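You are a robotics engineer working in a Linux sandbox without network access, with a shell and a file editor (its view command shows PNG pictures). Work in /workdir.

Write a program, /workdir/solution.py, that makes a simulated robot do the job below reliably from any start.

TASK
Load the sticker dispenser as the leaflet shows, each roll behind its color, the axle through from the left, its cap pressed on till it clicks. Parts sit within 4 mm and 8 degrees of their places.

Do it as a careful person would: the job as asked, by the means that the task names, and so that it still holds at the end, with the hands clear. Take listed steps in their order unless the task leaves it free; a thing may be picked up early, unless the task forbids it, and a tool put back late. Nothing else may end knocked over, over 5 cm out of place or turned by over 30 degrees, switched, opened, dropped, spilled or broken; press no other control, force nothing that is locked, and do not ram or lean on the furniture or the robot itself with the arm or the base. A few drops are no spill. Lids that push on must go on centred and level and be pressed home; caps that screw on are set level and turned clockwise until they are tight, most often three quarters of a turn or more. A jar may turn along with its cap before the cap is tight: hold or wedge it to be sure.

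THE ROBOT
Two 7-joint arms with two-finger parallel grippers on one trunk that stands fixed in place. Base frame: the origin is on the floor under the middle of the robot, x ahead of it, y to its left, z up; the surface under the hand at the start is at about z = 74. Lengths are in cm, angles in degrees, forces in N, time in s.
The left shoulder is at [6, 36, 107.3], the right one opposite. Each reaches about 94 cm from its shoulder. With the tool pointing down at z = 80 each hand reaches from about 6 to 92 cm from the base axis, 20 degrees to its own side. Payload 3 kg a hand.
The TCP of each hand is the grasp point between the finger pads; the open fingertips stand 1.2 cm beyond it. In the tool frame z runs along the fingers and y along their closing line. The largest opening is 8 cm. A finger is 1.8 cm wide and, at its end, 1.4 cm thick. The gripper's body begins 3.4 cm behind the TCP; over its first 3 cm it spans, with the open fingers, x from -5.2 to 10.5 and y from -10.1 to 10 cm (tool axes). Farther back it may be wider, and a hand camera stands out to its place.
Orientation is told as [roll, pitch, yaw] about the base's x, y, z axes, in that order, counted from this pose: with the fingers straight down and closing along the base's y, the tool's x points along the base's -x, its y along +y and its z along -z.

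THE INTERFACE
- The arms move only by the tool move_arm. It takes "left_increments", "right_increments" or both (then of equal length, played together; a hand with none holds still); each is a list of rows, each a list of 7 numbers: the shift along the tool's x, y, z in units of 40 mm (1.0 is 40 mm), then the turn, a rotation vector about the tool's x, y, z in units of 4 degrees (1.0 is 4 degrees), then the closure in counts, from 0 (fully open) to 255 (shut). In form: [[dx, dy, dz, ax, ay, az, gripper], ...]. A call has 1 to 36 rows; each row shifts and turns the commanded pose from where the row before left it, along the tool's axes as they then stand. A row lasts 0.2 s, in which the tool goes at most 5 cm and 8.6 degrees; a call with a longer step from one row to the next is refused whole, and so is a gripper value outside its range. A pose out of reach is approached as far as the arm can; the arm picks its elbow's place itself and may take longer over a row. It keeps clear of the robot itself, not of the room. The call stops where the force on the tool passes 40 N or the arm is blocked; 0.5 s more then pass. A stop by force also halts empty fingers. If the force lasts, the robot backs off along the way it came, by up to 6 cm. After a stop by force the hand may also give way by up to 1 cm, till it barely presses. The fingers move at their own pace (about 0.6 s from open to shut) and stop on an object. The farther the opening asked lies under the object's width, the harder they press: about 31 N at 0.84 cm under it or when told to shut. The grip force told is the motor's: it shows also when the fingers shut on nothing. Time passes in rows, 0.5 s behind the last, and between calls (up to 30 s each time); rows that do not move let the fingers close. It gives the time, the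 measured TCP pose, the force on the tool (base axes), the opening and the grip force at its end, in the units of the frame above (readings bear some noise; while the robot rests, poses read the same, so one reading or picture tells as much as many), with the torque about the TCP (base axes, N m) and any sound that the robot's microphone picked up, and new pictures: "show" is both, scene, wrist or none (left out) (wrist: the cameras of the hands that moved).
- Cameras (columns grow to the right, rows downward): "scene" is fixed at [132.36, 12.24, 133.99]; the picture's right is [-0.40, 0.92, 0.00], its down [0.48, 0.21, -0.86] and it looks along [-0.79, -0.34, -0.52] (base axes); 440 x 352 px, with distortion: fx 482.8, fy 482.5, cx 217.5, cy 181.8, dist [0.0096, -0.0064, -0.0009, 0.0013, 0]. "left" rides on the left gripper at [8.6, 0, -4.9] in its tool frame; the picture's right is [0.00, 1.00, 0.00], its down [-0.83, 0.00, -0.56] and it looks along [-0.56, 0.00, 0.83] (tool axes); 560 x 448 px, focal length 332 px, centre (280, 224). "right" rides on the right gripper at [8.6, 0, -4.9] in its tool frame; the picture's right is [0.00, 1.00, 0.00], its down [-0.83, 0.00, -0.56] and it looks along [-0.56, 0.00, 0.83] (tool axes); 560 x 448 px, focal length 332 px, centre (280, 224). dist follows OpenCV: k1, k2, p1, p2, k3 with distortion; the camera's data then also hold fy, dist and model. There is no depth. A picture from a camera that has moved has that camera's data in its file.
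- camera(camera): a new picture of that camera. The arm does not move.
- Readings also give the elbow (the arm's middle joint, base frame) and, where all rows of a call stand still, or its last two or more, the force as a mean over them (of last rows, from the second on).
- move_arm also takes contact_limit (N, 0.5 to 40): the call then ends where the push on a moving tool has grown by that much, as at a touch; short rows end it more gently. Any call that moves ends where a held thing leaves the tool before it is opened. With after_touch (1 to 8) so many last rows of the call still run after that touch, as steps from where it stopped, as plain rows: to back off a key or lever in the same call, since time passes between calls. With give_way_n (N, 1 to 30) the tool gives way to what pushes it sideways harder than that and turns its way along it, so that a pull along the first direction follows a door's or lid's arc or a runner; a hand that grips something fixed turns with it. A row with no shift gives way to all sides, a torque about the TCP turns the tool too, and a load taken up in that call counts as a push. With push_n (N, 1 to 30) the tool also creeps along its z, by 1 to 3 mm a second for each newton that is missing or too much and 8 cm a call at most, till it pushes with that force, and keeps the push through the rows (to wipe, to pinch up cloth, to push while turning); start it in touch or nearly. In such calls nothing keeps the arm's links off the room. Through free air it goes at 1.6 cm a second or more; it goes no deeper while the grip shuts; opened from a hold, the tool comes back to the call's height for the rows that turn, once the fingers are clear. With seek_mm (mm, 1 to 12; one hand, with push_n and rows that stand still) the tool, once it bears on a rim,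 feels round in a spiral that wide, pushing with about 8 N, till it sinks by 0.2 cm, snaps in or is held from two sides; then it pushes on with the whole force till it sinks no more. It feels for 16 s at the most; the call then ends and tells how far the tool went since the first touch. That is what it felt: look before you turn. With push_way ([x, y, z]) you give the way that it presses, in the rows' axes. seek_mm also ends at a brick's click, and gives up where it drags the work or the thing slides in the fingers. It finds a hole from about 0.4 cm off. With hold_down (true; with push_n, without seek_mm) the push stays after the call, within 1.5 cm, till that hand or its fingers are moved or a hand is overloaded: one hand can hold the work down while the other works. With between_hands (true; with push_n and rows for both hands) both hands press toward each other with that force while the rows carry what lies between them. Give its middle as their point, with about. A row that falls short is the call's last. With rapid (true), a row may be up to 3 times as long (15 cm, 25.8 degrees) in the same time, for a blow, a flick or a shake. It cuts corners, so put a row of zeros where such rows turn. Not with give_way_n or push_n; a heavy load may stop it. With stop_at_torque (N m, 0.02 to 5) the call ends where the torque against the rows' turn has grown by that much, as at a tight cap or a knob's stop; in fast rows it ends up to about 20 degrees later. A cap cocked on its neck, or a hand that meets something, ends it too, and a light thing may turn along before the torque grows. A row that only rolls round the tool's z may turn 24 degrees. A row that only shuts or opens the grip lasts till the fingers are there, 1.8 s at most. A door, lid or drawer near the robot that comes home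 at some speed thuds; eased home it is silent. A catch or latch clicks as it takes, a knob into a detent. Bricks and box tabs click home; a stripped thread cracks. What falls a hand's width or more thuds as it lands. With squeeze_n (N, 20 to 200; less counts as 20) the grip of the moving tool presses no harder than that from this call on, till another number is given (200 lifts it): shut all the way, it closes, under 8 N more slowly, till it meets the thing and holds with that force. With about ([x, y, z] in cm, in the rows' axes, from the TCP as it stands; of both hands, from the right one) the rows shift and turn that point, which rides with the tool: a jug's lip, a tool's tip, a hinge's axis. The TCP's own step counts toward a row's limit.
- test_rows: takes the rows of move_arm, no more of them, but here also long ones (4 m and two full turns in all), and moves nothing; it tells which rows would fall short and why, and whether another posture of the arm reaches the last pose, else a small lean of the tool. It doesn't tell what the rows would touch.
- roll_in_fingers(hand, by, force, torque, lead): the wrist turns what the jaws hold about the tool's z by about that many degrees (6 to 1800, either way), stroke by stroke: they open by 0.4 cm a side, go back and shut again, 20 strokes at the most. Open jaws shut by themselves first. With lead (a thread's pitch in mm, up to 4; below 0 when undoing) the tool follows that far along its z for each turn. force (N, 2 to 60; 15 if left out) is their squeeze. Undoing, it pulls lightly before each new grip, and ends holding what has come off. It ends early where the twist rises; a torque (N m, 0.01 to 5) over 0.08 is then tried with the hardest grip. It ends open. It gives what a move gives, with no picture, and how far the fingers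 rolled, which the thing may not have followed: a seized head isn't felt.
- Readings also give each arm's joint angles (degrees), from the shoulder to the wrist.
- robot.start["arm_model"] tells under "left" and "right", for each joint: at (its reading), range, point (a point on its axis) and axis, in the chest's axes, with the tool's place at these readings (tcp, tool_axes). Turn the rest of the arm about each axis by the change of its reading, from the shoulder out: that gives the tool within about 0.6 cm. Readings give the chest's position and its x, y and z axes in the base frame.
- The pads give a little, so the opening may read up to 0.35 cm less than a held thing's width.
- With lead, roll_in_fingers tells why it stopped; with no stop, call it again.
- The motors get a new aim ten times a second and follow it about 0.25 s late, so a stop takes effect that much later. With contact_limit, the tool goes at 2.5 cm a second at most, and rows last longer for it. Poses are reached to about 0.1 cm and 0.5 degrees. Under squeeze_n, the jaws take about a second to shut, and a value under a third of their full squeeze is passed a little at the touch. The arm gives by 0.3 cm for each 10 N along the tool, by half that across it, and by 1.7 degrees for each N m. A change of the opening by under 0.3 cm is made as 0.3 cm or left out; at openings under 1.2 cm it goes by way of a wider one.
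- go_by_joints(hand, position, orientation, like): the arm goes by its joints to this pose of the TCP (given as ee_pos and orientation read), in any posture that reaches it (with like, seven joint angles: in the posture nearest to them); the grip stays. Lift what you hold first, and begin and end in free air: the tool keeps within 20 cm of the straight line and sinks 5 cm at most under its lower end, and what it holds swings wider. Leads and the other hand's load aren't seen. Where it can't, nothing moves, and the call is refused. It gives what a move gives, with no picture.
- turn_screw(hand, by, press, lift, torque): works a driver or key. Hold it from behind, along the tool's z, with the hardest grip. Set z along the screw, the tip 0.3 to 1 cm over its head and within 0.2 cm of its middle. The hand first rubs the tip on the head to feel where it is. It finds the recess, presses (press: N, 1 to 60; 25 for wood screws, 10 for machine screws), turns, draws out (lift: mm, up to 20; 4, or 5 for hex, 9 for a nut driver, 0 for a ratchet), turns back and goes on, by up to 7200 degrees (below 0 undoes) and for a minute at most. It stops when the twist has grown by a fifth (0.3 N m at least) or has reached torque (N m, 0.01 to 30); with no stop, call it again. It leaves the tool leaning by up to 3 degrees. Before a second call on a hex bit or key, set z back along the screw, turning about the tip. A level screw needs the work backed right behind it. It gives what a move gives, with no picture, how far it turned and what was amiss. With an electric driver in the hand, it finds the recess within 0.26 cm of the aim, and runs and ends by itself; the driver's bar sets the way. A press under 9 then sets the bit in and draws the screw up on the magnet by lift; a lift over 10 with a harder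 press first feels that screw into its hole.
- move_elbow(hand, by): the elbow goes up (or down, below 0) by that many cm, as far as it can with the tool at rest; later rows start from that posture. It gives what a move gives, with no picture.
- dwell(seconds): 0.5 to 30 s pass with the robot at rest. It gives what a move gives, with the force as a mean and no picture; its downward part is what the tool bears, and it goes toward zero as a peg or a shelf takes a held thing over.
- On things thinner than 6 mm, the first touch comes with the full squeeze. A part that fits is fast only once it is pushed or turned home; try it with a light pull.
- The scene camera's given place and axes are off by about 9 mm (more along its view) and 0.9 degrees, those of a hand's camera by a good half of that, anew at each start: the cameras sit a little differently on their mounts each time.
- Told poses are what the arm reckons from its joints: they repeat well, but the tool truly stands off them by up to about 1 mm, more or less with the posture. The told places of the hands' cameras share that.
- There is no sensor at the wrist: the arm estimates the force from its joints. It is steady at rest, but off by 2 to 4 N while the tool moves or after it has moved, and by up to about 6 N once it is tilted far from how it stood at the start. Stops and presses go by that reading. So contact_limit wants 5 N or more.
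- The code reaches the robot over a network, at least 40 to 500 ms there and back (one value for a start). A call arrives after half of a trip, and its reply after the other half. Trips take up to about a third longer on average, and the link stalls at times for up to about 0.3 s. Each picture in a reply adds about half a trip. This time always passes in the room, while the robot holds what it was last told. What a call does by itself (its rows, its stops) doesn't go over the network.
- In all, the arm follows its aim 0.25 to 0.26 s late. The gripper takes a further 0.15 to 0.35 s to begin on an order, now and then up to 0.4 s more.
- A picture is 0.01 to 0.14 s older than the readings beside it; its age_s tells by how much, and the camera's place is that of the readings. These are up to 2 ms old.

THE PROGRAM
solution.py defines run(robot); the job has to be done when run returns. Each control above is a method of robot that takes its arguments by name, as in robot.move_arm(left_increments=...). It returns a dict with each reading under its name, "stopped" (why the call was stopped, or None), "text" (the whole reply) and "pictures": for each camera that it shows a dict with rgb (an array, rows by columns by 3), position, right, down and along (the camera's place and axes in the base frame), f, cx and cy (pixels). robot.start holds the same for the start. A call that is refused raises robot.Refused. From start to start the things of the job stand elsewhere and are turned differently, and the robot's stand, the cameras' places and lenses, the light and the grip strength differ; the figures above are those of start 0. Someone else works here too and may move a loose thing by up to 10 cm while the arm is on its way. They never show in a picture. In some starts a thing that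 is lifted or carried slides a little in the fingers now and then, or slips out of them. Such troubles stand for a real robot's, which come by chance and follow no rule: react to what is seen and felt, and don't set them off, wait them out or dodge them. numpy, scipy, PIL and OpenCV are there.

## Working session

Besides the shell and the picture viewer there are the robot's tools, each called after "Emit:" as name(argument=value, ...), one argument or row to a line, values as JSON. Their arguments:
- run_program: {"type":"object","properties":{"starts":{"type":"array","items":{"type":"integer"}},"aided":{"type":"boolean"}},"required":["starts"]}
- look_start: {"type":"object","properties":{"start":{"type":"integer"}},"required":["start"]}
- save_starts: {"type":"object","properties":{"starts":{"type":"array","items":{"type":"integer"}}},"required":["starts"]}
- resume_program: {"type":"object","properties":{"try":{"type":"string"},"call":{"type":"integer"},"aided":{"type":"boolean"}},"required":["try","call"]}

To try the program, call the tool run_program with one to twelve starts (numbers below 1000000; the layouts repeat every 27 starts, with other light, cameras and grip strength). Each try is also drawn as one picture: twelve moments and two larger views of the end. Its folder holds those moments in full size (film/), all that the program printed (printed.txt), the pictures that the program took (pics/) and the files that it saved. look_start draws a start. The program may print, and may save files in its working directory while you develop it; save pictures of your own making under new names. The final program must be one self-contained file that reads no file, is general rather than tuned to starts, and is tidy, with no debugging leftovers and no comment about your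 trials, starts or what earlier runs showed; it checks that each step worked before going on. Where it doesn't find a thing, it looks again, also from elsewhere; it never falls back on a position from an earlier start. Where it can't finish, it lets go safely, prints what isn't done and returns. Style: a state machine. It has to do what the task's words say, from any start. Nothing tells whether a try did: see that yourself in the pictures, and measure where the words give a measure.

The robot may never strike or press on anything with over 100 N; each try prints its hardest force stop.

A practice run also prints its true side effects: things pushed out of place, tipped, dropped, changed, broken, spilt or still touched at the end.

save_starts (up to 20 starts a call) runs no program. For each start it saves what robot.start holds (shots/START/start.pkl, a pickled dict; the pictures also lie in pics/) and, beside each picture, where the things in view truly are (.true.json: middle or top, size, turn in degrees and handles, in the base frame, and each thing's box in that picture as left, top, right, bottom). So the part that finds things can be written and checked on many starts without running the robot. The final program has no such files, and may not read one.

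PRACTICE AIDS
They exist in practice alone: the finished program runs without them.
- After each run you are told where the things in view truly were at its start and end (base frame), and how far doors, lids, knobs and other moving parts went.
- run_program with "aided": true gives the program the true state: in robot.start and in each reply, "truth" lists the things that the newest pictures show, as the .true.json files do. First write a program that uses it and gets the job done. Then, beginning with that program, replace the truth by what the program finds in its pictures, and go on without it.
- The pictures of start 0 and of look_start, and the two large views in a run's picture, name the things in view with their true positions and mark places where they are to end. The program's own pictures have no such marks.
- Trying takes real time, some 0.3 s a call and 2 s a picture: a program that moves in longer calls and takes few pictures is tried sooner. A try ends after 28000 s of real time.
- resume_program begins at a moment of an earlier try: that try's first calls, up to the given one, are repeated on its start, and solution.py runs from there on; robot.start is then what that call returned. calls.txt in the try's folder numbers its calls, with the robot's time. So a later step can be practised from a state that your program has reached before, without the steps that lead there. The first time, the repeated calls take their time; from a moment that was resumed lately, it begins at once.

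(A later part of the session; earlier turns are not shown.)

```bash
cd /workdir; head -60 runs/040_start443/log.txt | cut -c1-220; tail -5 runs/040_start443/calls.txt | cut -c1-200; cat src/z_dev.py
```

```text
SURVEY
  1 mo r 1.2 [50.93, -30.76, 108.04] F [-0.4, 0.1, 0.3] g 8.0   
  2 mo l 2.6 [51.08, 13.41, 108.08] F [1.2, -0.9, -0.7] g 8.0   
  3 go l 5.3 [42.06, 29.96, 129.94] F [0.3, -0.7, -0.3] g 8.0 [9, -32, 0, 116, 0, 96, 9]  
  5 go r 8.7 [49.02, -19.78, 108.39] F [0.4, -0.9, 0.1] g 8.0 [7, 2, 10, 112, 9, 95, 15]  
  8 go r 13.0 [67.26, -17.02, 109.22] F [-0.5, 0.7, -0.4] g 8.0 [15, 25, 1, 78, 3, 90, 16]  
  11 go r 17.9 [59.13, -13.8, 108.66] F [1.8, -0.6, 0.8] g 8.0 [17, 7, 6, 107, -2, 71, -56]  
  14 go r 22.9 [42.04, -28.01, 129.97] F [1.5, -0.8, -0.2] g 8.0 [12, -31, 0, 116, 0, 96, 12]  
  16 go l 27.5 [49.13, 4.53, 108.7] F [0.0, -1.4, -1.6] g 8.0 [31, 12, 0, 98, 13, 94, 18]  
  19 go l 32.1 [65.02, 9.45, 109.52] F [-0.1, -1.1, 0.0] g 8.0 [24, 25, 0, 78, 1, 88, 4]  
  22 go l 37.1 [54.1, -4.52, 110.47] F [1.1, 0.0, 0.3] g 8.0 [38, 13, 2, 97, 3, 70, -37]  
PLAN
DRAG
  25 go l 59.3 [42.04, 30.03, 129.98] F [-0.3, -1.0, -0.5] g 8.0 [9, -32, 0, 116, 0, 96, 10]  
  27 go r 64.1 [64.86, -17.78, 88.62] F [0.3, -0.9, 0.6] g 8.0 [15, 25, 2, 113, -1, 42, -76]  
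  29 mo r 67.5 [64.87, -17.78, 88.65] F [0.2, -0.8, 0.5] g 2.51   
  30 mo r 72.0 [64.91, -17.76, 79.59] F [0.7, 0.5, 1.0] g 2.51   
  31 mo r 73.6 [64.92, -17.76, 79.62] F [0.8, 0.4, 1.1] g 0.51   
  32 mo r 75.4 [65.12, -17.24, 79.62] F [-0.2, -2.3, 1.2] g 0.51  row 4 (right hand): the force on the tool passed its limit at 40 N (the readings are from  
  33 mo r 77.0 [65.12, -17.23, 79.62] F [0.1, -1.3, 1.0] g 2.51   
## Setback in DRAG: stopped in row 4 (right hand): the force on the tool passed its limit at 40 N (the readings are from after the stop); the commanded pose is now the measured one
RECOVER
  34 mo r 79.6 [64.87, -17.84, 88.58] F [0.7, 0.2, 1.2] g 2.51   
SEARCH
  35 go r 82.9 [63.71, -18.77, 97.11] F [0.6, -0.3, 0.8] g 2.51 [16, 19, 0, 107, 2, 61, 15]  
  37 mo r 86.4 [63.69, -18.77, 97.1] F [0.6, -0.4, 1.0] g 8.0   
  39 go r 90.4 [70.77, -25.82, 97.15] F [0.7, -0.2, 0.7] g 8.0 [8, 25, 3, 99, -9, 58, -75]  
  42 go r 94.9 [75.79, -23.74, 97.12] F [-1.4, -1.2, 1.0] g 8.0 [9, 32, 2, 89, -9, 56, -120]  
  45 go r 101.4 [41.99, -28.05, 130.05] F [1.0, -0.6, 0.7] g 8.0 [12, -31, 0, 115, 0, 96, 12]  
  47 go r 106.1 [70.78, -11.7, 97.05] F [0.4, -0.2, 1.8] g 8.0 [19, 29, 0, 93, 8, 56, 105]  
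LOCATE 0 frame 4 0.63 [0.51, 0.51, 0.55, 0.51, 0.63, [0.65]] err [-0.04  0.09  0.  ] yaw 0.1 tilt 0.0/0 [ 70.86 -18.51  74.  ]
SEARCH
PLAN
DRAG
  50 go r 134.6 [65.03, -17.27, 88.61] F [0.3, -0.1, 0.5] g 8.0 [16, 26, 2, 112, -1, 42, -73]  
  52 mo r 137.8 [65.02, -17.25, 88.61] F [0.2, 0.0, 0.6] g 2.46   
  53 mo r 142.4 [65.02, -17.27, 79.55] F [0.7, 0.3, 1.0] g 2.46   
  54 mo r 144.1 [65.04, -17.27, 79.57] F [1.9, 0.0, 1.4] g 0.51   
  55 mo r 148.8 [68.5, -12.82, 79.47] F [-1.6, -2.8, 1.0] g 0.51   
  56 mo r 153.7 [72.98, -9.23, 79.47] F [-2.8, -1.4, 0.4] g 0.51   
  57 mo r 158.5 [77.54, -6.76, 79.62] F [-18.0, -6.2, 4.0] g 0.51   
  58 mo r 160.8 [77.48, -6.69, 79.66] F [0.4, -0.9, -0.4] g 2.51   
  59 mo r 163.0 [77.92, -6.74, 88.55] F [0.3, -0.2, -0.6] g 2.51   
SEARCH
  60 go r 165.5 [63.74, -18.53, 97.21] F [0.5, 0.1, -0.1] g 2.51 [16, 19, 0, 107, 2, 61, 15]  
  62 mo r 168.9 [63.77, -18.5, 97.13] F [0.1, -0.7, 0.9] g 7.98   
  64 go r 172.9 [70.92, -25.59, 97.09] F [0.2, -0.5, 0.0] g 7.98 [10, 25, 0, 98, -8, 58, -75]  
  67 go r 177.5 [75.87, -23.53, 97.08] F [-0.3, -0.2, 0.2] g 7.98 [12, 32, -1, 89, -6, 55, -120]  
  70 go r 184.0 [41.96, -27.99, 129.99] F [1.1, 0.1, 0.9] g 7.98 [12, -31, 1, 116, 0, 96, 12]  
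  72 go r 188.8 [70.87, -11.49, 97.14] F [1.0, -0.2, 1.8] g 7.98 [19, 30, 0, 92, 8, 56, 105]  
LOCATE 1 frame 4 0.61 [0.12, 0.05, 0.61, 0.56, 0.06, [0.65]] err [-0.04 -0.06  0.  ] yaw -0.2 tilt 0.0/0 [ 76.44 -12.77  74.  ]
SEARCH
PLAN
DRAG
  75 go r 214.3 [76.72, -6.81, 88.66] F [0.8, -0.7, 0.7] g 7.98 [22, 52, 1, 66, -1, 62, 12]  
  77 mo r 217.4 [76.71, -6.84, 88.63] F [0.4, -0.9, 0.1] g 2.51   
  78 mo r 222.0 [76.69, -6.83, 79.6] F [0.6, 0.4, 0.7] g 2.51   
  79 mo r 223.5 [76.71, -6.86, 79.61] F [1.3, -0.8, 1.6] g 0.51   
  80 mo r 225.7 [76.87, -7.91, 79.64] F [-2.4, 7.6, 1.5] g 0.48   
  81 mo r 227.9 [77.22, -9.59, 79.57] F [0.4, 9.1, 0.4] g 0.51   
110 304.6 s dwell
111 305.1 s camera
112 309.7 s go_by_joints
113 311.1 s dwell
114 311.6 s camera


import pickle,time,traceback,builtins
np.set_printoptions(suppress=True,precision=2,linewidth=220)
LOG=open('log.txt','w');REC=[];LAST={}
def log(*a): builtins.print(*a,file=LOG,flush=True)
def print(*a): builtins.print(*[str(x)[:150] for x in a]);log('##',*a)
class Spy:
    def __init__(s,r): s.r=r;s.start=r.start;s.Refused=r.Refused;s.n=0
    def __getattr__(s,k):
        def call(**a):
            try: r=getattr(s.r,k)(**a)
            except s.Refused as e: log('  REFUSED',k,str(e)[:200]);raise
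            s.n+=1
            if k=='camera': LAST.update(truth=r.get('truth',[]),pic=r['pictures'][a['camera']],n=s.n)
            elif k!='dwell':
                for h in ('left','right'):
                    if h+'_increments' in a or a.get('hand')==h:
                        log(f'  {s.n}',k[:2],h[0],r['time_s'],r[h+'_ee_pos'],'F',r[h+'_wrist_force'],'g',r[h+'_finger_gap'],[round(v) for v in r[h+'_joint angles']] if k[0]=='g' else '',(r['stopped'] or '').replace('the force on the tool changed by as much as was asked','TOUCH').replace('; the commanded pose is now the measured one','').replace("; the commanded pose now lies on the row's line",'').replace('stopped in ','')[:90],r.get('heard') or '')
            return r
        return call
_look=Hand.look
def look(h):
    v=_look(h);v.raw=dict(pic={k:x for k,x in LAST['pic'].items() if k!='rgb'},truth=LAST['truth'],gap=v.gap,side=h.side,n=LAST['n']);cv2.imwrite('p%d.png'%LAST['n'],LAST['pic']['rgb'][...,::-1]);return v
Hand.look=look
def _wrap(cls,name):
    f=getattr(cls,name)
    def g(self,*a,**k):
        t=time.process_time()
        try: return f(self,*a,**k)
        finally:
            c=self.choice
            if name=='plan' and c and c.origin is None and c.part.pose is not None: log('PLANNED',c.part.name,c.hand.side,'' if c.placing is c.part.fitting else 'turn%s'%[k for k,t in enumerate(c.part.turnings) if t is c.placing],[g is c.grasp for g in c.placing.grasps].index(True),where(c.pick),'->',where(c.site),round(float(heading(c.site))),'%.0fs'%(time.process_time()-t))
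    setattr(cls,name,lambda self,*a,**k:(log(name.upper()),LAST.update(state=name,job=self),g(self,*a,**k))[2])
for st in State:
    if st is not State.END: _wrap(Job,st.name.lower())
WORD={'frame':'frame','left plate':'plate','right plate':'plate','axle':'dispenser axle','cap':'cap','guide bar':'bar','leaflet':'leaflet',**{c+' roll':c for c in BAYS}}
def _err(thing,view,truth=None):
    T=[t for t in truth or view.raw['truth'] if WORD[thing.name] in t['name']]
    if thing.pose is None: return 'none '+str([(t['centre'],t['yaw'],t['tilt']) for t in T])
    P=thing.placed(view)@shift(0,0,3*(thing.name=='frame'))
    if not T: return 'at %s %.1f tilt %.1f'%(where(P),heading(P),np.degrees(np.arcsin(P[2,0])))
    t=min(T,key=lambda t:np.linalg.norm(t['centre']-where(P)))
    return 'err %s yaw %.1f tilt %.1f/%s'%(P[:3,:3].T@(where(P)-t['centre']),(heading(P)-t['yaw']+45)%90-45,np.degrees(np.arcsin(np.clip(P[2,0],-1,1))),t.get('tilt'))
def _state(b): return dict(level=b.level,solids=[vars(s) for s in (b.holders,b.bounds,b.margins)],things=[(t.pose,t.hand and t.hand.side,getattr(t,'seated',0)) for t in b.things],hands={h.side:(h.mount.pose,h.table_colour) for h in LAST['job'].hands},state=LAST['state'])
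_refit=Bench.refit
def refit(b,thing,poses,view,slack,*a):
    st=_state(b);p0=thing.pose;e0=_err(thing,view) if thing.hand else '';m=_refit(b,thing,poses,view,slack,*a)
    d=inverse(p0)@thing.pose
    log('TRACK',len(REC),LAST['state'][:4],thing.name,'held' if thing.hand else '','%.2f'%thing.mark,'moved',where(d),np.degrees(rotvec(d)).round(1),_err(thing,view),'PRIOR '+e0 if e0 else '')
    REC.append(dict(st,name=thing.name,views=[view.raw],result=thing.pose,mark=thing.mark,slack=slack))
    return m
Bench.refit=refit
_slid=Bench.regauge
def slid(b,p,v):
    st=_state(b);p0=p.pose;e0=_err(p,v);p.mark=0;_slid(b,p,v)
    log('HELD',len(REC),LAST['state'][:4],p.name,'%.2f'%p.mark,e0);REC.append(dict(st,name=p.name,views=[v.raw],result=p.pose,mark=p.mark,slack=IN_FINGERS))
    if p.pose is not p0: log('## SLID',p.name,'%.2f %.0f'%apart(p0,p.pose),_err(p,v),'PRIOR',e0)
Bench.regauge=slid
DROPS={};STOP=None
_carry=Job.carry;DROPPED=collections.Counter()
def _drop(job):
    c=job.choice;h=c.hand
    if 'rng' not in LAST: LAST['rng']=np.random.default_rng(int(sum(job.robot.start['left_ee_pos'])*100+job.robot.start['pictures']['left']['rgb'].sum()))
    rng=LAST['rng'];DROPPED[c.part]+=1
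    if DROPPED[c.part]<=1+(c.part.name=='cap') and rng.random()<DROPS.get(c.part.name,0):
        goal=job.tool_poses()[0];t=max(0,rng.uniform(-.5,.3))
        j=h.joints*(1-t)+t*h.kinematics.solve(goal);p=h.kinematics.forward(j)[0] if t else raised(h.aim,-rng.uniform(1,7))
        job.travel(h,p) if t else h.slide(p)
        log('## DROP',c.part.name,round(t,2),where(p))
        v=unit(where(goal)-where(c.origin))*[1,1,0]*4*t*(1-t)*rng.random()*8+(t==0)*5*Z+rng.normal(size=3)*[.5,.5,0]
        h.opening=min(8,c.grasp.width+1.2);h.slide(shift(*v)@p,np.linalg.norm(v)/4+1e-3);h.grip(0)
        raise Setback('dropped')
    return _carry(job)
Job.carry=_drop
_insert=Job.insert;SKEW=False
def _skew(job):
    c=job.choice;b=job.bench.bar
    if SKEW and c.placing is b.fitting and 'skewed' not in LAST:
        LAST['skewed']=1;rng=LAST['rng'];a=rng.uniform(0,6.3);d=shift(.42*np.cos(a),.36*np.sin(a),-.5)@turn(Z,rng.uniform(-1.5,1.5));log('## SKEW',where(d),heading(d))
        b.pose=b.pose@d;doubt,b.doubt=b.doubt,None
        try: return _insert(job)
        finally: b.doubt=doubt
    return _insert(job)
Job.insert=_skew
_site=Planner.site;FDRAG=False
def _nosite(p):
    if FDRAG and 'fdrag' not in LAST: LAST['fdrag']=1;return None
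    return _site(p)
Planner.site=_nosite
_due=Job.due
Job.due=lambda j:(lambda p:None if p and p.name==STOP else p)(_due(j))
_locate=Bench.locate
def locate(b,thing,views,last,spots):
    st=_state(b);t=time.process_time();m=_locate(b,thing,views,last,spots);T=[t for v in views for t in v.raw['truth']]
    log('LOCATE',len(REC),thing.name,len(views),'%.2f'%m,str(b.dbg).replace('np.float64(','').replace(')',''),_err(thing,views[-1],T)[:150],where(thing.pose))
    scan=LAST['state']=='scan'
    REC.append(dict(st,name=thing.name,views=[v.raw for v in views],result=thing.pose,mark=m,middle=(65,-5) if scan else where(last),last=last,reach=50 if scan else 16))
    return m
Bench.locate=locate
_run=run
def run(robot):
    try: _run(Spy(robot))
    except Exception: builtins.print(traceback.format_exc()[-900:]);log('## CRASH')
    pickle.dump(REC,open('rec.pkl','wb'))
```

View /workdir/runs/040_start443/film.png

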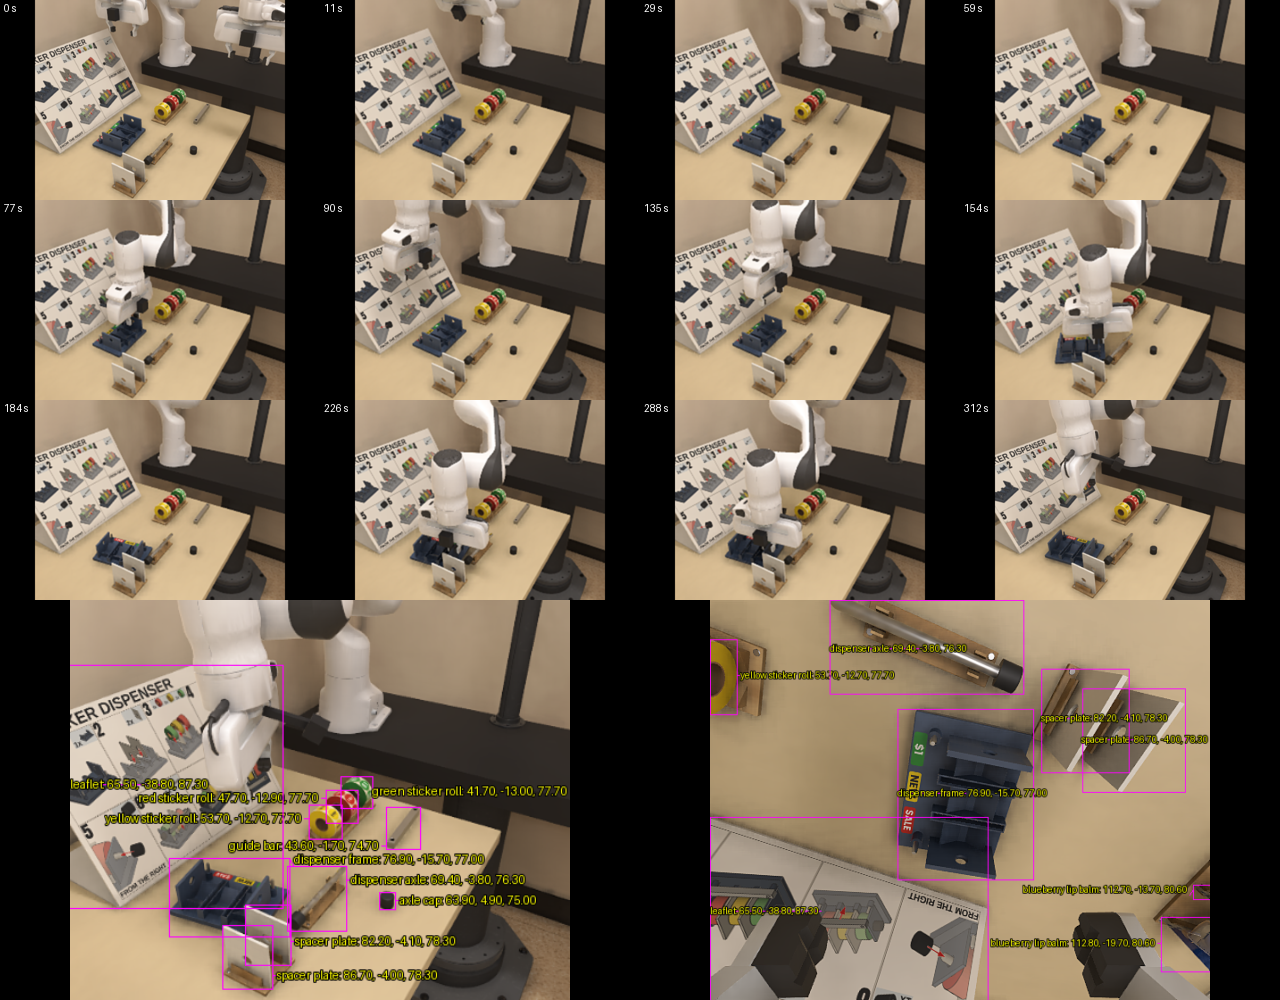

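```bash
cd /workdir; cat src/d_bench.py; cat sv.py; ls runs/040_start443/pics | head; cat rc.py
```

```text
# How far a fit may shift and turn a thing.
ON_TABLE = (1, 1, 0.002, 0.005, 0.005, 10)
UPRIGHT = (1, 1, 0.5, 0.15, 0.15, 10)
ANYHOW = (1, 1, 1, 10, 10, 10)
IN_PLACE = (0.2, 0.2, 0.15, 1, 1, 1)
IN_FINGERS = (0.5, 0.04, 0.5, 0.4, 8, 0.4)
# The marks by which a thing counts as seen: where it should be, where it may be, and anywhere.
FOUND, SURE, BEYOND_DOUBT = 0.17, 0.25, 0.39
# The table's given height, and by how much pictures may deceive about it: rounded edges make things look lower.
LEVEL, LEVEL_DOUBT = 74.0, (-0.3, 0.1)
TRUNK = (block((-40, 18), span(50), (0, 76)) + block((-40, 5), span(10), (0, 150))
         + Solids(shift(6, span(36), 60) @ ALONG_Z, [(55, 8, 8)] * 2, [True] * 2))
HALF_TURN = turn(Z, [0, 180])
SPINS = turn(X, np.arange(0, 360, 15))

# A tool pose in a part's axes, the width that the fingers find there, the opening with which they come,
# and the offsets from that pose which they make good as they close.
Grasp = collections.namedtuple("Grasp", "pose width opening cost offsets", defaults=[0, shift([0])])
# How a part is put at a site: its seat there, the offsets from the seat by which it comes, the opening to let go.
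Placing = collections.namedtuple("Placing", "grasps seat way play backing", defaults=[None])
# How the other hand takes the thrust meanwhile: ways of its tool in the dispenser's axes, and its opening.
Backing = collections.namedtuple("Backing", "ways opening")


def pointing(x, y, z, yaw=0, tilt=0):
    """A tool pose. At yaw 0 its camera is on the -x side; tilt swings the fingers toward the camera's side."""
    return shift(x, y, z) @ turn(Z, yaw) @ turn(Y, tilt) @ FINGERS_DOWN


def fingertips(tilt):
    """How far the fingertips reach below the TCP."""
    return 1.21 * np.cos(np.radians(tilt)) + 0.9 * abs(np.sin(np.radians(tilt)))


def way(*offsets):
    return shift(*np.transpose(offsets))


class Thing(Body):
    """Something on the bench.

    rests: how it may stand on the table, first the way that it is laid out. first_look: its shape as it is lit there.
    """

    def __init__(self, name, shape, rests=(shift(),)):
        super().__init__(shape, None, ON_TABLE)
        self.name, self.rests, self.first_look = name, rests, shape


class Part(Thing):
    """A thing to be put in its place.

    likeness: the turns that leave it as it is. lookalikes: those that only move its holes. fitting: how it is put in.
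    turnings: how it is laid down anew where it lies wrong for that, the last step first.
    holds: further grasps, good only for getting it out to free ground.
    doubt: the distance and angle by which a picture of it in the fingers may deceive; None if it tells nothing.
    proof: the mark by which a picture shows that it is in its place.
    """

    def __init__(self, name, shape, rests, likeness, fitting, turnings=(), holds=(), doubt=None, lookalikes=shift(),
                 proof=0.21):
        super().__init__(name, shape, rests)
        self.likeness, self.lookalikes = likeness.reshape(-1, 4, 4), lookalikes.reshape(-1, 4, 4)
        self.fitting, self.turnings, self.holds = fitting, turnings, holds
        self.doubt, self.proof, self.seated = doubt, proof, False

    def is_at(self, poses):
        return any(within(alike, pose, 0.6, 8) for alike in self.pose @ self.likeness for pose in poses)


def backing_at(x, opening):
    """The fingertips come down outside of a point on the axle's line and move in against it."""
    tools = [pointing(0, 0, -0.3, yaw, tilt) @ shift(-0.9 if yaw else 0.9, 0, -1.15)
             for yaw, tilt in ((0, -30), (0, -15), (180, 20), (0, -2), (180, 3), (180, 40))]
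    point = shift(x, AXLE_Y, AXLE_Z) @ turn(Z, 180 * (x > 0))
    return Backing(np.array([point @ way((-1.5, 0, 9), (-1.5, 0, 0), (0, 0, 0)) @ tool for tool in tools]), opening)


def laying(grasps, rest, play, lean=0, gap=0.1):
    """A part is set down on the table, leaning by so much from the rest into which it then drops."""
    return Placing(grasps, rest, way((0, 0, 7), (0, 0, gap)) @ turn(Y, lean), play)


# Tool poses in the frame's axes that pinch one of its walls.
BY_WALL = pointing(*grid(span(WALL_X - 0.25), [AXLE_Y], [5.6], span(90), steps(40, 20)).T)


def frame_part():
    by_cradle = [Grasp(pointing(0, AXLE_Y, 2.68, yaw, tilt), 4.86, 6.4, abs(tilt) / 10)
                 for yaw in (0, 180) for tilt in (0, -10, 10)]
    by_ribs = [Grasp(pointing(0, AXLE_Y, 3.0, yaw, tilt), 5.04, 5.7, 1 + abs(tilt) / 10)
               for yaw in (-90, 90) for tilt in (0, -8, 8)]
    return Part("frame", frame_shape(), [shift()], shift(),
                Placing(by_cradle + by_ribs, shift(), way((0, 0, 11), (0, 0, 0)), 5.9))


def plate_part(name, x):
    upright = [Grasp(pointing(0, 0, 2.5, yaw, tilt), 7.0, 8, abs(tilt - 5) / 20)
               for yaw in (0, 180) for tilt in (5, -10, 20, 32)]
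    flat = [Grasp(pointing(fingertips(90 - abs(tilt)) - 0.2, 0, z, yaw, tilt), 7.0, 8, cost)
            for z, yaw, tilt, cost in ((2.5, 180, -46, 0), (1.1, 0, 69, 1))]
    holds = [Grasp(turn(X, spin) @ shift(0, 0, z) @ turn(Y, tilt) @ pointing(0, 0, out), width, 8, width - 7 + z / 3)
             for spin, width in ((0, 7), (90, 7.4), (180, 7), (270, 7.4))
             for z, tilt, out in ((0, 0, 2.5), (0, 25, 2.2), (0, 50, 1.7), (0, 70, 1.35), (0, 90, 1), (2.6, 90, 1))]
    holds += [Grasp(turn(X, spin) @ pointing(0, 0, 3.3, 90), 0.4, 2.5, 1) for spin in range(0, 360, 30)]
    rests = [shift(0, 0, 4.3), shift(0, 0, 3.7), shift(0, 0, 0.2) @ ALONG_Z]
    part = Part(name, plate_shape("grey or pale"), rests, HALF_TURN,
                Placing(upright, shift(x, AXLE_Y, 4.9), way((0, 0, 9), (0, 0, 2.3), (0, 0, 0)), 7.9),
                [laying(flat, rests[1], 8)], holds, (0.5, 6), SPINS[::6], 0.3)
    part.first_look = plate_shape("grey")
    return part


def roll_part(tint):
    on_edge = [Grasp(pointing(0, 0, 0.65, yaw), 5.55, 7.2, 0, shift(0, 0, [0, 0.25])) for yaw in (0, 180)]
    flat = [Grasp(pointing(0.75, 0, 0, 0, 65), 5.55, 7.2)]
    holds = [Grasp(turn(Y, tilt) @ pointing(0, 0, 0.7), 5.55, 6.6) for tilt in range(0, 181, 18)]
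    holds += [Grasp(pointing(0, 0, 2.4, 90), 2.5, 3.6, 0.5)]
    rests = [shift(0, 0, 3.7), shift(0, 0, 2.8), shift(0, 0, 1.25) @ ALONG_Z]
    return Part(tint + " roll", roll_shape(tint), rests, HALF_TURN[:, None] @ SPINS,
                Placing(on_edge, shift(BAYS[tint], AXLE_Y, 4.35), way((0, 0, 8), (0, 0, 0.42)), 6.6),
                [laying(flat, rests[1], 6.8, -8, 0.3)], holds, (0.6, 20))


def axle_part():
    by_head = [Grasp(pointing(-7.05, 0, 0.03, yaw, tilt), 2.15, 3.8, cost, shift(0, 0, [0, 0.35]))
               for yaw, tilt, cost in ((180, 9, 0), (180, 18, 0.3), (180, 1, 0.5), (0, 0, 1))]
    holds = [Grasp(pointing(x, 0, 0.6, yaw, tilt), 1.0, 2.8, abs(x + 2) / 8)
             for x in (-4.5, -2, 1, 4) for yaw in (0, 180) for tilt in (0, -25, 25, 50)]
    return Part("axle", axle_shape(), [shift(0, 0, 2.28), shift(0, 0, 0.8) @ turn(Y, 2.7)], SPINS,
                Placing(by_head, shift(-0.22, AXLE_Y, AXLE_Z),
                        way((0, 0, 10), (-15.5, 0, 7), (-15.5, 0, 0), (0, 0, 0)), 3.4, backing_at(WALL_X + 0.1, 3)),
                holds=holds)


def cap_part():
    lying = [Grasp(pointing(0.55, 0, 0.55, yaw, tilt), 2.15, 3.8, cost)
             for yaw, tilt, cost in ((180, -15, 0), (0, 15, 0), (180, -2, 0.3), (0, 2, 0.3))]
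    holds = [Grasp(turn(Z, yaw) @ turn(Y, tilt) @ pointing(0, 0, 0.7), 2.15, 3.2, 0, turn(Z, [0, -25, 25]))
             for yaw in (0, 180) for tilt in range(-90, 91, 30)]
    holds += [Grasp(pointing(0, 0, 0.9, yaw), 2.0, 3.2, 0.3) for yaw in (-90, 90)]
    rests = [shift(0, 0, 1) @ ALONG_Z, shift(0, 0, 1.1)]
    return Part("cap", cap_shape(), rests, SPINS,
                Placing(lying, shift(WALL_X + 1, AXLE_Y, AXLE_Z), way((2.5, 0, 7), (2.5, 0, 0), (0, 0, 0)), 3.4,
                        backing_at(-7.8, 0)),
                [laying([Grasp(end @ pointing(0.7, 0, 0, 0, 68), 2.15, 4)], rests[1] @ end, 3, -24, 0.55)
                 for end in HALF_TURN], holds, lookalikes=HALF_TURN)


def bar_part():
    """A bar that lies with its holes to the sides is stood on end, and from there taken by its other faces."""
    lying = [Grasp(turn(Z, yaw) @ pointing(x, 0, 1.25, 0, tilt), 1.35, 3.4, cost)
             for yaw in (0, 180) for x, tilt, cost in ((0, 0, 0), (4, 10, 1), (4, 22, 1.2))]
    holds = [Grasp(turn(X, spin) @ pointing(x, 0, 0.9, 0, tilt), 1.35, 3, abs(x) / 8)
             for spin in (0, 90) for x in steps(5, 2.5) for tilt in (0, -25, 25, 50)]
    rests = [shift(0, 0, 0.7), shift(0, 0, 6.6) @ ALONG_Z]
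    return Part("guide bar", bar_shape(), rests, HALF_TURN[:, None] @ turn(X, [0, 180]),
                Placing(lying, shift(0, PIN_Y, 3.3), way((0, 0, 8), (0, 0, 2.1), (0, 0, 1.0)), 1.75),
                [laying([Grasp(turn(X, spin) @ pointing(4.8, 0, 0.85, 180, -20), 1.35, 4)], rest, 4)
                 for spin, rest in zip((0, 90), rests)], holds, (0.35, 3), turn(X, [0, 90]), 0.33)


class Bench:
    """What is known of the table and the things on it."""

    def __init__(self):
        self.level = LEVEL
        self.frame, self.leaflet = frame_part(), Thing("leaflet", leaflet_shape())
        self.plates = [plate_part("left plate", -SLOT_X), plate_part("right plate", SLOT_X)]
        self.rolls = [roll_part(tint) for tint in BAYS]
        self.axle, self.cap, self.bar = axle_part(), cap_part(), bar_part()
        self.parts = [*self.plates, *self.rolls, self.axle, self.cap, self.bar]
        self.in_order = [self.frame, *self.parts]
        self.things = [self.frame, self.leaflet, *self.rolls, *self.plates, self.axle, self.cap, self.bar]
        self.clear()

    def clear(self):
        self.holders = self.bounds = self.margins = Solids()
        for thing in self.things:
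            thing.pose = None

    def seat(self, part):
        """From now on the part belongs to the frame."""
        self.frame.shape.take_in(part.shape.solids.at(part.fitting.seat))
        part.seated, part.pose = True, None

    def solids(self, *left_out):
        return sum((thing.shape.solids.at(thing.pose) for thing in self.things
                    if thing.pose is not None and not thing.hand and thing not in left_out), self.holders)

    def obstacles(self, *left_out):
        return self.solids(*left_out) + self.bounds + TRUNK + block(span(200), span(200), (0, self.level - 0.15))

    def on_table(self, middle, yaw):
        return shift(middle[0], middle[1], self.level) @ turn(Z, yaw)

    def ground(self, step, middle=(65, -5), reach=50):
        """Points of the table within reach of the middle."""
        spots = grid(steps(reach, step), steps(reach, step), [0]) + [middle[0], middle[1], self.level]
        return spots[self.margins.distance(spots) > 0]

    def find(self, thing, views):
        """Looks in the pictures for a thing as it is laid out. Tells whether it is there."""
        step, screens = 1.0 if thing is self.leaflet else 0.6, self.solids(thing)
        body = Body(thing.first_look, None, UPRIGHT)
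        poses = resting_poses(body.shape, thing.rests[0], self.ground(step), views, screens, step)
        thing.mark = best_of(body, ranked(body, poses, views), views, screens, tries=4)
        thing.pose = thing.home = body.pose if thing.mark >= FOUND else None
        return thing.pose is not None

    def locate(self, part, views, last, spots):
        """Gives a part the pose, the last one or any over the spots, that the pictures speak for. Returns its mark."""
        screens = self.solids(part)
        supports = screens + block(span(200), span(200), (0, self.level))
        for view in views:
            view.discount(screens + self.margins, self.level)

        def guess(poses, slack, tries, weight=1.0):
            part.slack = slack
            mark = best_of(part, poses, views, screens, tries, (8, 6, 4, 3, 2, 2, 1.5))
            core = carry(part.pose, part.shape.patches[0][1])
            free = np.median(screens.distance(core)) > 0.15 and self.margins.distance(core * [1, 1, 0]).max() > 0
            afloat = slack is ANYHOW and supports.distance(carry(part.pose, part.shape.outline)).min() > 0.8
            return mark * weight * (free and not afloat or slack is IN_PLACE), part.pose

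        guesses = [guess(tumbled_poses(part, spots, views, supports), ANYHOW, 8), guess(last[None], ANYHOW, 1)]
        guesses += [guess(ranked(part, resting_poses(part.shape, rest, spots, views, screens, 0.6), views),
                          ON_TABLE, 4, 1.1) for rest in part.rests]
        guesses += [guess(pose[None], ANYHOW, 1) for _, pose in guesses[2:]]
        if part is self.frame:
            guesses.append(guess(self.on_table(where(last), heading(last))[None], ON_TABLE, 1, 1.25))
        else:
            guesses.append(guess(self.way_in(part)[::-1], IN_PLACE, 15, 1.25))
        mark, pose = max(guesses, key=FIRST)
        self.dbg = [round(g[0], 2) for g in guesses]
        alikes = [Body(part.shape, alike, ANYHOW) for alike in pose @ part.lookalikes]
        for alike in alikes:
            fit([(view, alike, screens) for view in views], [alike], (4, 3, 2, 2, 1.5))
        self.dbg += [[round(g.support, 2) for g in alikes]]
        part.pose = self.at_rest(part, max(alikes, key=operator.attrgetter("support")).pose)
        self.is_mistaken(part, views)
        return mark

    def at_rest(self, part, pose):
        """A part's pose, set square on the table if it is nearly so."""
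        for rest, alike, lookalike in itertools.product(part.rests, part.likeness, part.lookalikes):
            rest = rest @ alike @ lookalike
            resting = self.on_table(where(pose), heading(pose @ inverse(rest))) @ rest
            if within(pose, resting, 0.3, 2.5):
                return resting
        return pose

    def is_mistaken(self, part, views):
        """Whether a part has its bores on other sides than was thought; if so, that is put right."""
        poses = part.pose @ part.lookalikes
        best = np.argmax([bores_shown(part.shape, pose, views, self.solids(part)) for pose in poses])
        part.pose = poses[best]
        return best > 0

    def refit(self, thing, poses, view, slack, reaches=(7, 5, 3, 2, 2, 2)):
        """Gives a thing the best of some poses, if the picture shows it at one of them. Tells whether it does."""
        held, screens, before, thing.slack = view.hand.load, self.solids(thing), thing.pose, slack
        if held not in (None, thing):
            screens += held.shape.solids.at(held.placed(view))
        thing.mark = best_of(thing, ranked(thing, poses, [view]), [view], screens, 2, reaches)
        if thing.mark < FOUND:
            thing.pose = before
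        return thing.mark >= FOUND

    def track(self, thing, view):
        """Finds a thing anew near where it was. Tells whether it is there."""
        tries = grid(steps(0.75, 0.25), steps(0.75, 0.25), steps(6, 2) * max(1, 4 / thing.shape.radius))
        poses = shift(*(where(thing.pose) + tries * [1, 1, 0]).T) @ turn(Z, tries[:, 2]) @ attitude(thing.pose)
        return self.refit(thing, poses, view, ON_TABLE)

    def regauge(self, part, view):
        """Gives a held part a new pose if it plainly lies otherwise in the fingers than was thought.

        A part that is held by its end reaches out of the picture, which then tells too little.
        """
        if not part.doubt or np.linalg.norm(where(part.pose)) > 3.5:
            return
        tries, before, part.slack = grid(steps(1.2, 0.12), steps(1.2, 0.12), steps(18, 2)), part.pose, IN_FINGERS
        poses = shift(tries[:, 0], 0, tries[:, 1]) @ turn(Y, tries[:, 2]) @ before
        poses = poses[np.argsort(-edge_marks(part, poses, [view], 3))]
        fits = [(best_of(part, guesses, [view], Solids(), 3, (12, 8, 6, 4, 3, 3)) - handicap, part.pose)
                for guesses, handicap in ((before[None], 0), (poses, 0.05))]
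        part.mark, part.pose = max(fits, key=FIRST)
        if part.mark < SURE or within(part.pose, before, *part.doubt):
            part.pose = before

    def sits(self, part, view):
        """Whether the picture shows a part in its place, rather than caught on its way there."""
        *short, seat = self.way_in(part)
        short = np.array([pose for pose in short if not within(pose, seat, 0.7, 1)])
        askew = shift(steps(0.6, 0.2))[:, None] @ turn(Y, steps(8 * (part is self.bar), 4))
        verdicts = []
        for poses, handicap in ((short[:, None, None] @ askew, 0.03), (seat @ shift(steps(0.4, 0.2)), 0)):
            self.refit(part, poses.reshape(-1, 4, 4), view, IN_PLACE)
            verdicts.append((part.mark - handicap, part.mark >= part.proof and part.is_at([seat])))
        return max(verdicts)[1]

    def way_in(self, part):
        """The poses through which a part passes on the last stretch to its place."""
        return self.frame.pose @ between(part.fitting.way[-2], shift(), 40) @ part.fitting.seat

    def lay_out(self, views):
        """Works out the stand and the tray from the parts in them, and how far the job's share of the bench goes."""
        stand, tray = (np.mean([where(part.pose) for part in parts], 0) for parts in (self.plates, self.rolls))
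        yaw = heading(self.plates[0].pose)
        row = self.on_table(stand, yaw + 180 * round((heading(self.leaflet.pose) - yaw) / 180))
        self.holders = (block(span(3.5), span(3.5), (0, 0.5)) + block(span(3), span(2.7), (0, 1.9))).at(row)
        for side in self.on_table(tray, yaw) @ HALF_TURN:
            self.holders += block(span(9), (0, 3.1), (-2, 0)).at(side @ shift(0, 0, 0.47) @ turn(X, 30))
        (tray_x, _, _), (_, back, _) = carry(inverse(row), np.array([tray, where(self.leaflet.pose)]))
        onward = -np.sign(tray_x)
        wall = block(span(150), (back + 20, back + 60), (-80, 150))
        self.bounds = (wall + block((21 * onward, 90 * onward), span(60), (-1, 30))).at(row)
        edge = Body(table_edge_shape(), None, UPRIGHT)
        best_of(edge, ranked(edge, row @ shift(tray_x / 2, np.arange(-45, -6, 0.2)), views), views, self.solids())
        front = where(inverse(row) @ edge.pose)[1]
        under = (-self.level - 1, 0.6)
        self.margins = (block(span(150), (front - 90, front), under) + block(span(150), (back + 4, back + 90), under)
                        + block((tray_x - 11 * onward, tray_x - 90 * onward), span(90), under)
                        + block((21 * onward, 150 * onward), span(90), under)).at(row)
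        self.margins += block(span(22), (0, 20), under).at(self.leaflet.pose)

    def add_cradle(self):
        cradle = block(span(5.5), span(1.5), (0, 0.5)) + block(span(4.5), span(1.0), (0, 1.7))
        self.holders += cradle.at(self.on_table(where(self.axle.pose), heading(self.axle.pose)))


def calibrate_on_fingers(hand, views):
    """Finds how a hand's camera really sits from where it sees the open fingers. Tells whether it does."""
    hand.table_colour = np.median(np.concatenate([view.colours[~view.glare][::9] for view in views]), 0)
    pads = Body(PADS, shift(), (0.5, 0.5, 0.5, 0.01, 0.01, 0.01), hand)
    offsets = grid(steps(1.5, 0.08), steps(1.5, 0.08), steps(2.7, 0.15)) @ MOUNT[:3, :3].T
    hand.mount.pose = MOUNT
    mark = best_of(pads, ranked(pads, shift(*offsets.T), views), views, Solids(), tries=1)
    hand.mount.pose = inverse(pads.pose) @ MOUNT
    return mark >= SURE


def calibrate(bench, views, reaches):
    """Fits the cameras' mounts, the table's height and the things found so far to all the pictures at once."""
    hands = {view.hand: Body(PADS, shift(), ON_TABLE, view.hand) for view in views}
    things = [thing for thing in bench.things if thing.pose is not None and thing is not bench.leaflet]
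    sightings = [(view, hands[view.hand], Solids()) for view in views]
    sightings += [(view, thing, bench.solids(thing)) for view in views for thing in things]
    for thing in things:
        thing.slack = UPRIGHT
    fit(sightings, [hand.mount for hand in hands] + things, reaches)
    level = np.median([where(thing.pose)[2] - where(thing.rests[0])[2] for thing in things])
    bench.level = level - np.clip(level - LEVEL, *LEVEL_DOUBT)
    for thing in things:
        yaw = heading(thing.pose @ inverse(thing.rests[0]))
        thing.pose = thing.home = bench.on_table(where(thing.pose), yaw) @ thing.rests[0]
    around = carry(bench.frame.pose, grid(steps(14, 1), steps(12, 1), [0]))
    for hand in hands:
        colours = [[hand.table_colour] * 50]
        for view in views:
            pixels = view.project(around)
            bare = view.shows(pixels) & ~bench.solids().hide(around, where(view.camera)) & (view.hand is hand)
            colours.append(view.read(view.colours, pixels[bare & ~view.read(view.glare, pixels)]))
        hand.table_colour = np.median(np.concatenate(colours), 0)
import glob,pickle,cv2,numpy as np
RUNS={int(p.split('start')[1].split('/')[0]):p for p in glob.glob('runs/01[345]_start*/shots.pkl')}
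def shots(i): return {n:(c,r) for n,c,r in pickle.load(open(RUNS[i],'rb'))}
def truth(i):
    import tr
    T={(t['name'],tuple(t['centre'])):t for t in tr.truth(i%27) if 'leaflet' in t['name']} if i==107 else {}
    for n,(c,r) in shots(i).items():
        for t in r['truth']: T[(t['name'],tuple(t['centre']))]=t
    return list(T.values())
def sheet(ims,cols,out):
    h=max(i.shape[0] for i in ims);w=max(i.shape[1] for i in ims)
    ims=[cv2.copyMakeBorder(i,0,h-i.shape[0],0,w-i.shape[1],0) for i in ims]
    while len(ims)%cols: ims.append(ims[0]*0)
    cv2.imwrite(out,np.vstack([np.hstack(ims[i:i+cols]) for i in range(0,len(ims),cols)]))
000_left.json
000_left.png
000_right.json
000_right.png
000_scene.json
000_scene.png
008_right.json
008_right.png
012_right.json
012_right.png
from dv import *
import glob,sys,os
def recs(run):
    out=[]
    for f in sorted(glob.glob(f'runs/{run}*/rec.pkl')):
        R=pickle.load(open(f,'rb'))
        for k,r in enumerate(R): r['dir']=os.path.dirname(f);r['id']=r['dir'][5:].replace('_start','_')+':%d'%k
        out+=R
    return out
def restore(r):
    B=Bench();B.level=r['level'];B.holders,B.bounds,B.margins=(Solids(**d) for d in r['solids']);hs={}
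    for s,(m,c) in r['hands'].items(): h=hs[s]=H();h.mount.pose=m;h.table_colour=c;h.side=s
    for t,(p,side,seated) in zip(B.things,r['things']):
        t.pose=t.home=p;t.seated=seated
        if seated: B.seat(t)
        if side: t.hand=hs[side];hs[side].load=t
    if len(B.margins.rods)==3:
        m=B.margins+B.bounds[[1]];m.poses[:,2,3]=B.level+.6-40;m.halves[:,2]=40;B.margins=m+block(span(22),(0,20),(-76,.6)).at(B.leaflet.pose)
    V=[View(hs[v['side']],dict(v['pic'],rgb=cv2.imread(r['dir']+'/p%d.png'%v['n'])[...,::-1]),v['gap']) for v in r['views']]
    for v,w in zip(V,r['views']): v.truth=w['truth']
    return B,next(t for t in B.things if t.name==r['name']),V
WORD={'frame':'frame','left plate':'plate','right plate':'plate','axle':'dispenser axle','cap':'cap','guide bar':'bar','leaflet':'leaflet',**{c+' roll':c for c in BAYS}}
def err(t,V):
    T=[x for v in V for x in v.truth if WORD[t.name] in x['name']]
    if t.pose is None or not T: return np.full(3,np.nan),np.nan,np.nan,np.nan
    P=t.placed(V[0])@shift(0,0,3*(t.name=='frame'));x=min(T,key=lambda x:np.linalg.norm(x['centre']-where(P)))
    return P[:3,:3].T@(where(P)-x['centre']),(heading(P)-x['yaw']+45)%90-45,np.degrees(np.arcsin(np.clip(P[2,0],-1,1))),x['tilt']
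def show(r,sc=1,crop=False,pose=None,k=0,pad=14):
    B,t,V=restore(r);t.pose=r['result'] if pose is None else pose;v=V[k]
    if t.pose is None: return (255*v.rgb[::-1,::-1,::-1]**.7).astype(np.uint8)
    im=draw(v,[(t.shape,t.placed(v),B.solids(t))],sc=sc,crop=crop,pad=pad);cv2.putText(im,'%s %.2f'%(r['id'],r['mark']),(4,14),0,.45,(255,255,0),1);return im
if __name__=='__main__':
    ims=[]
    for a in sys.argv[1:]:
        run,ks=a.split(':');R=recs(run.replace('_','_start'))
        for k in ks.split(','): r=R[int(k)];ims+=[show(r,k=j) for j in range(min(int(os.environ.get('NV',1)),len(r['views'])))]
    sheet([cv2.resize(i,(420,336),interpolation=cv2.INTER_AREA) for i in ims],4,'v/a.png')
```

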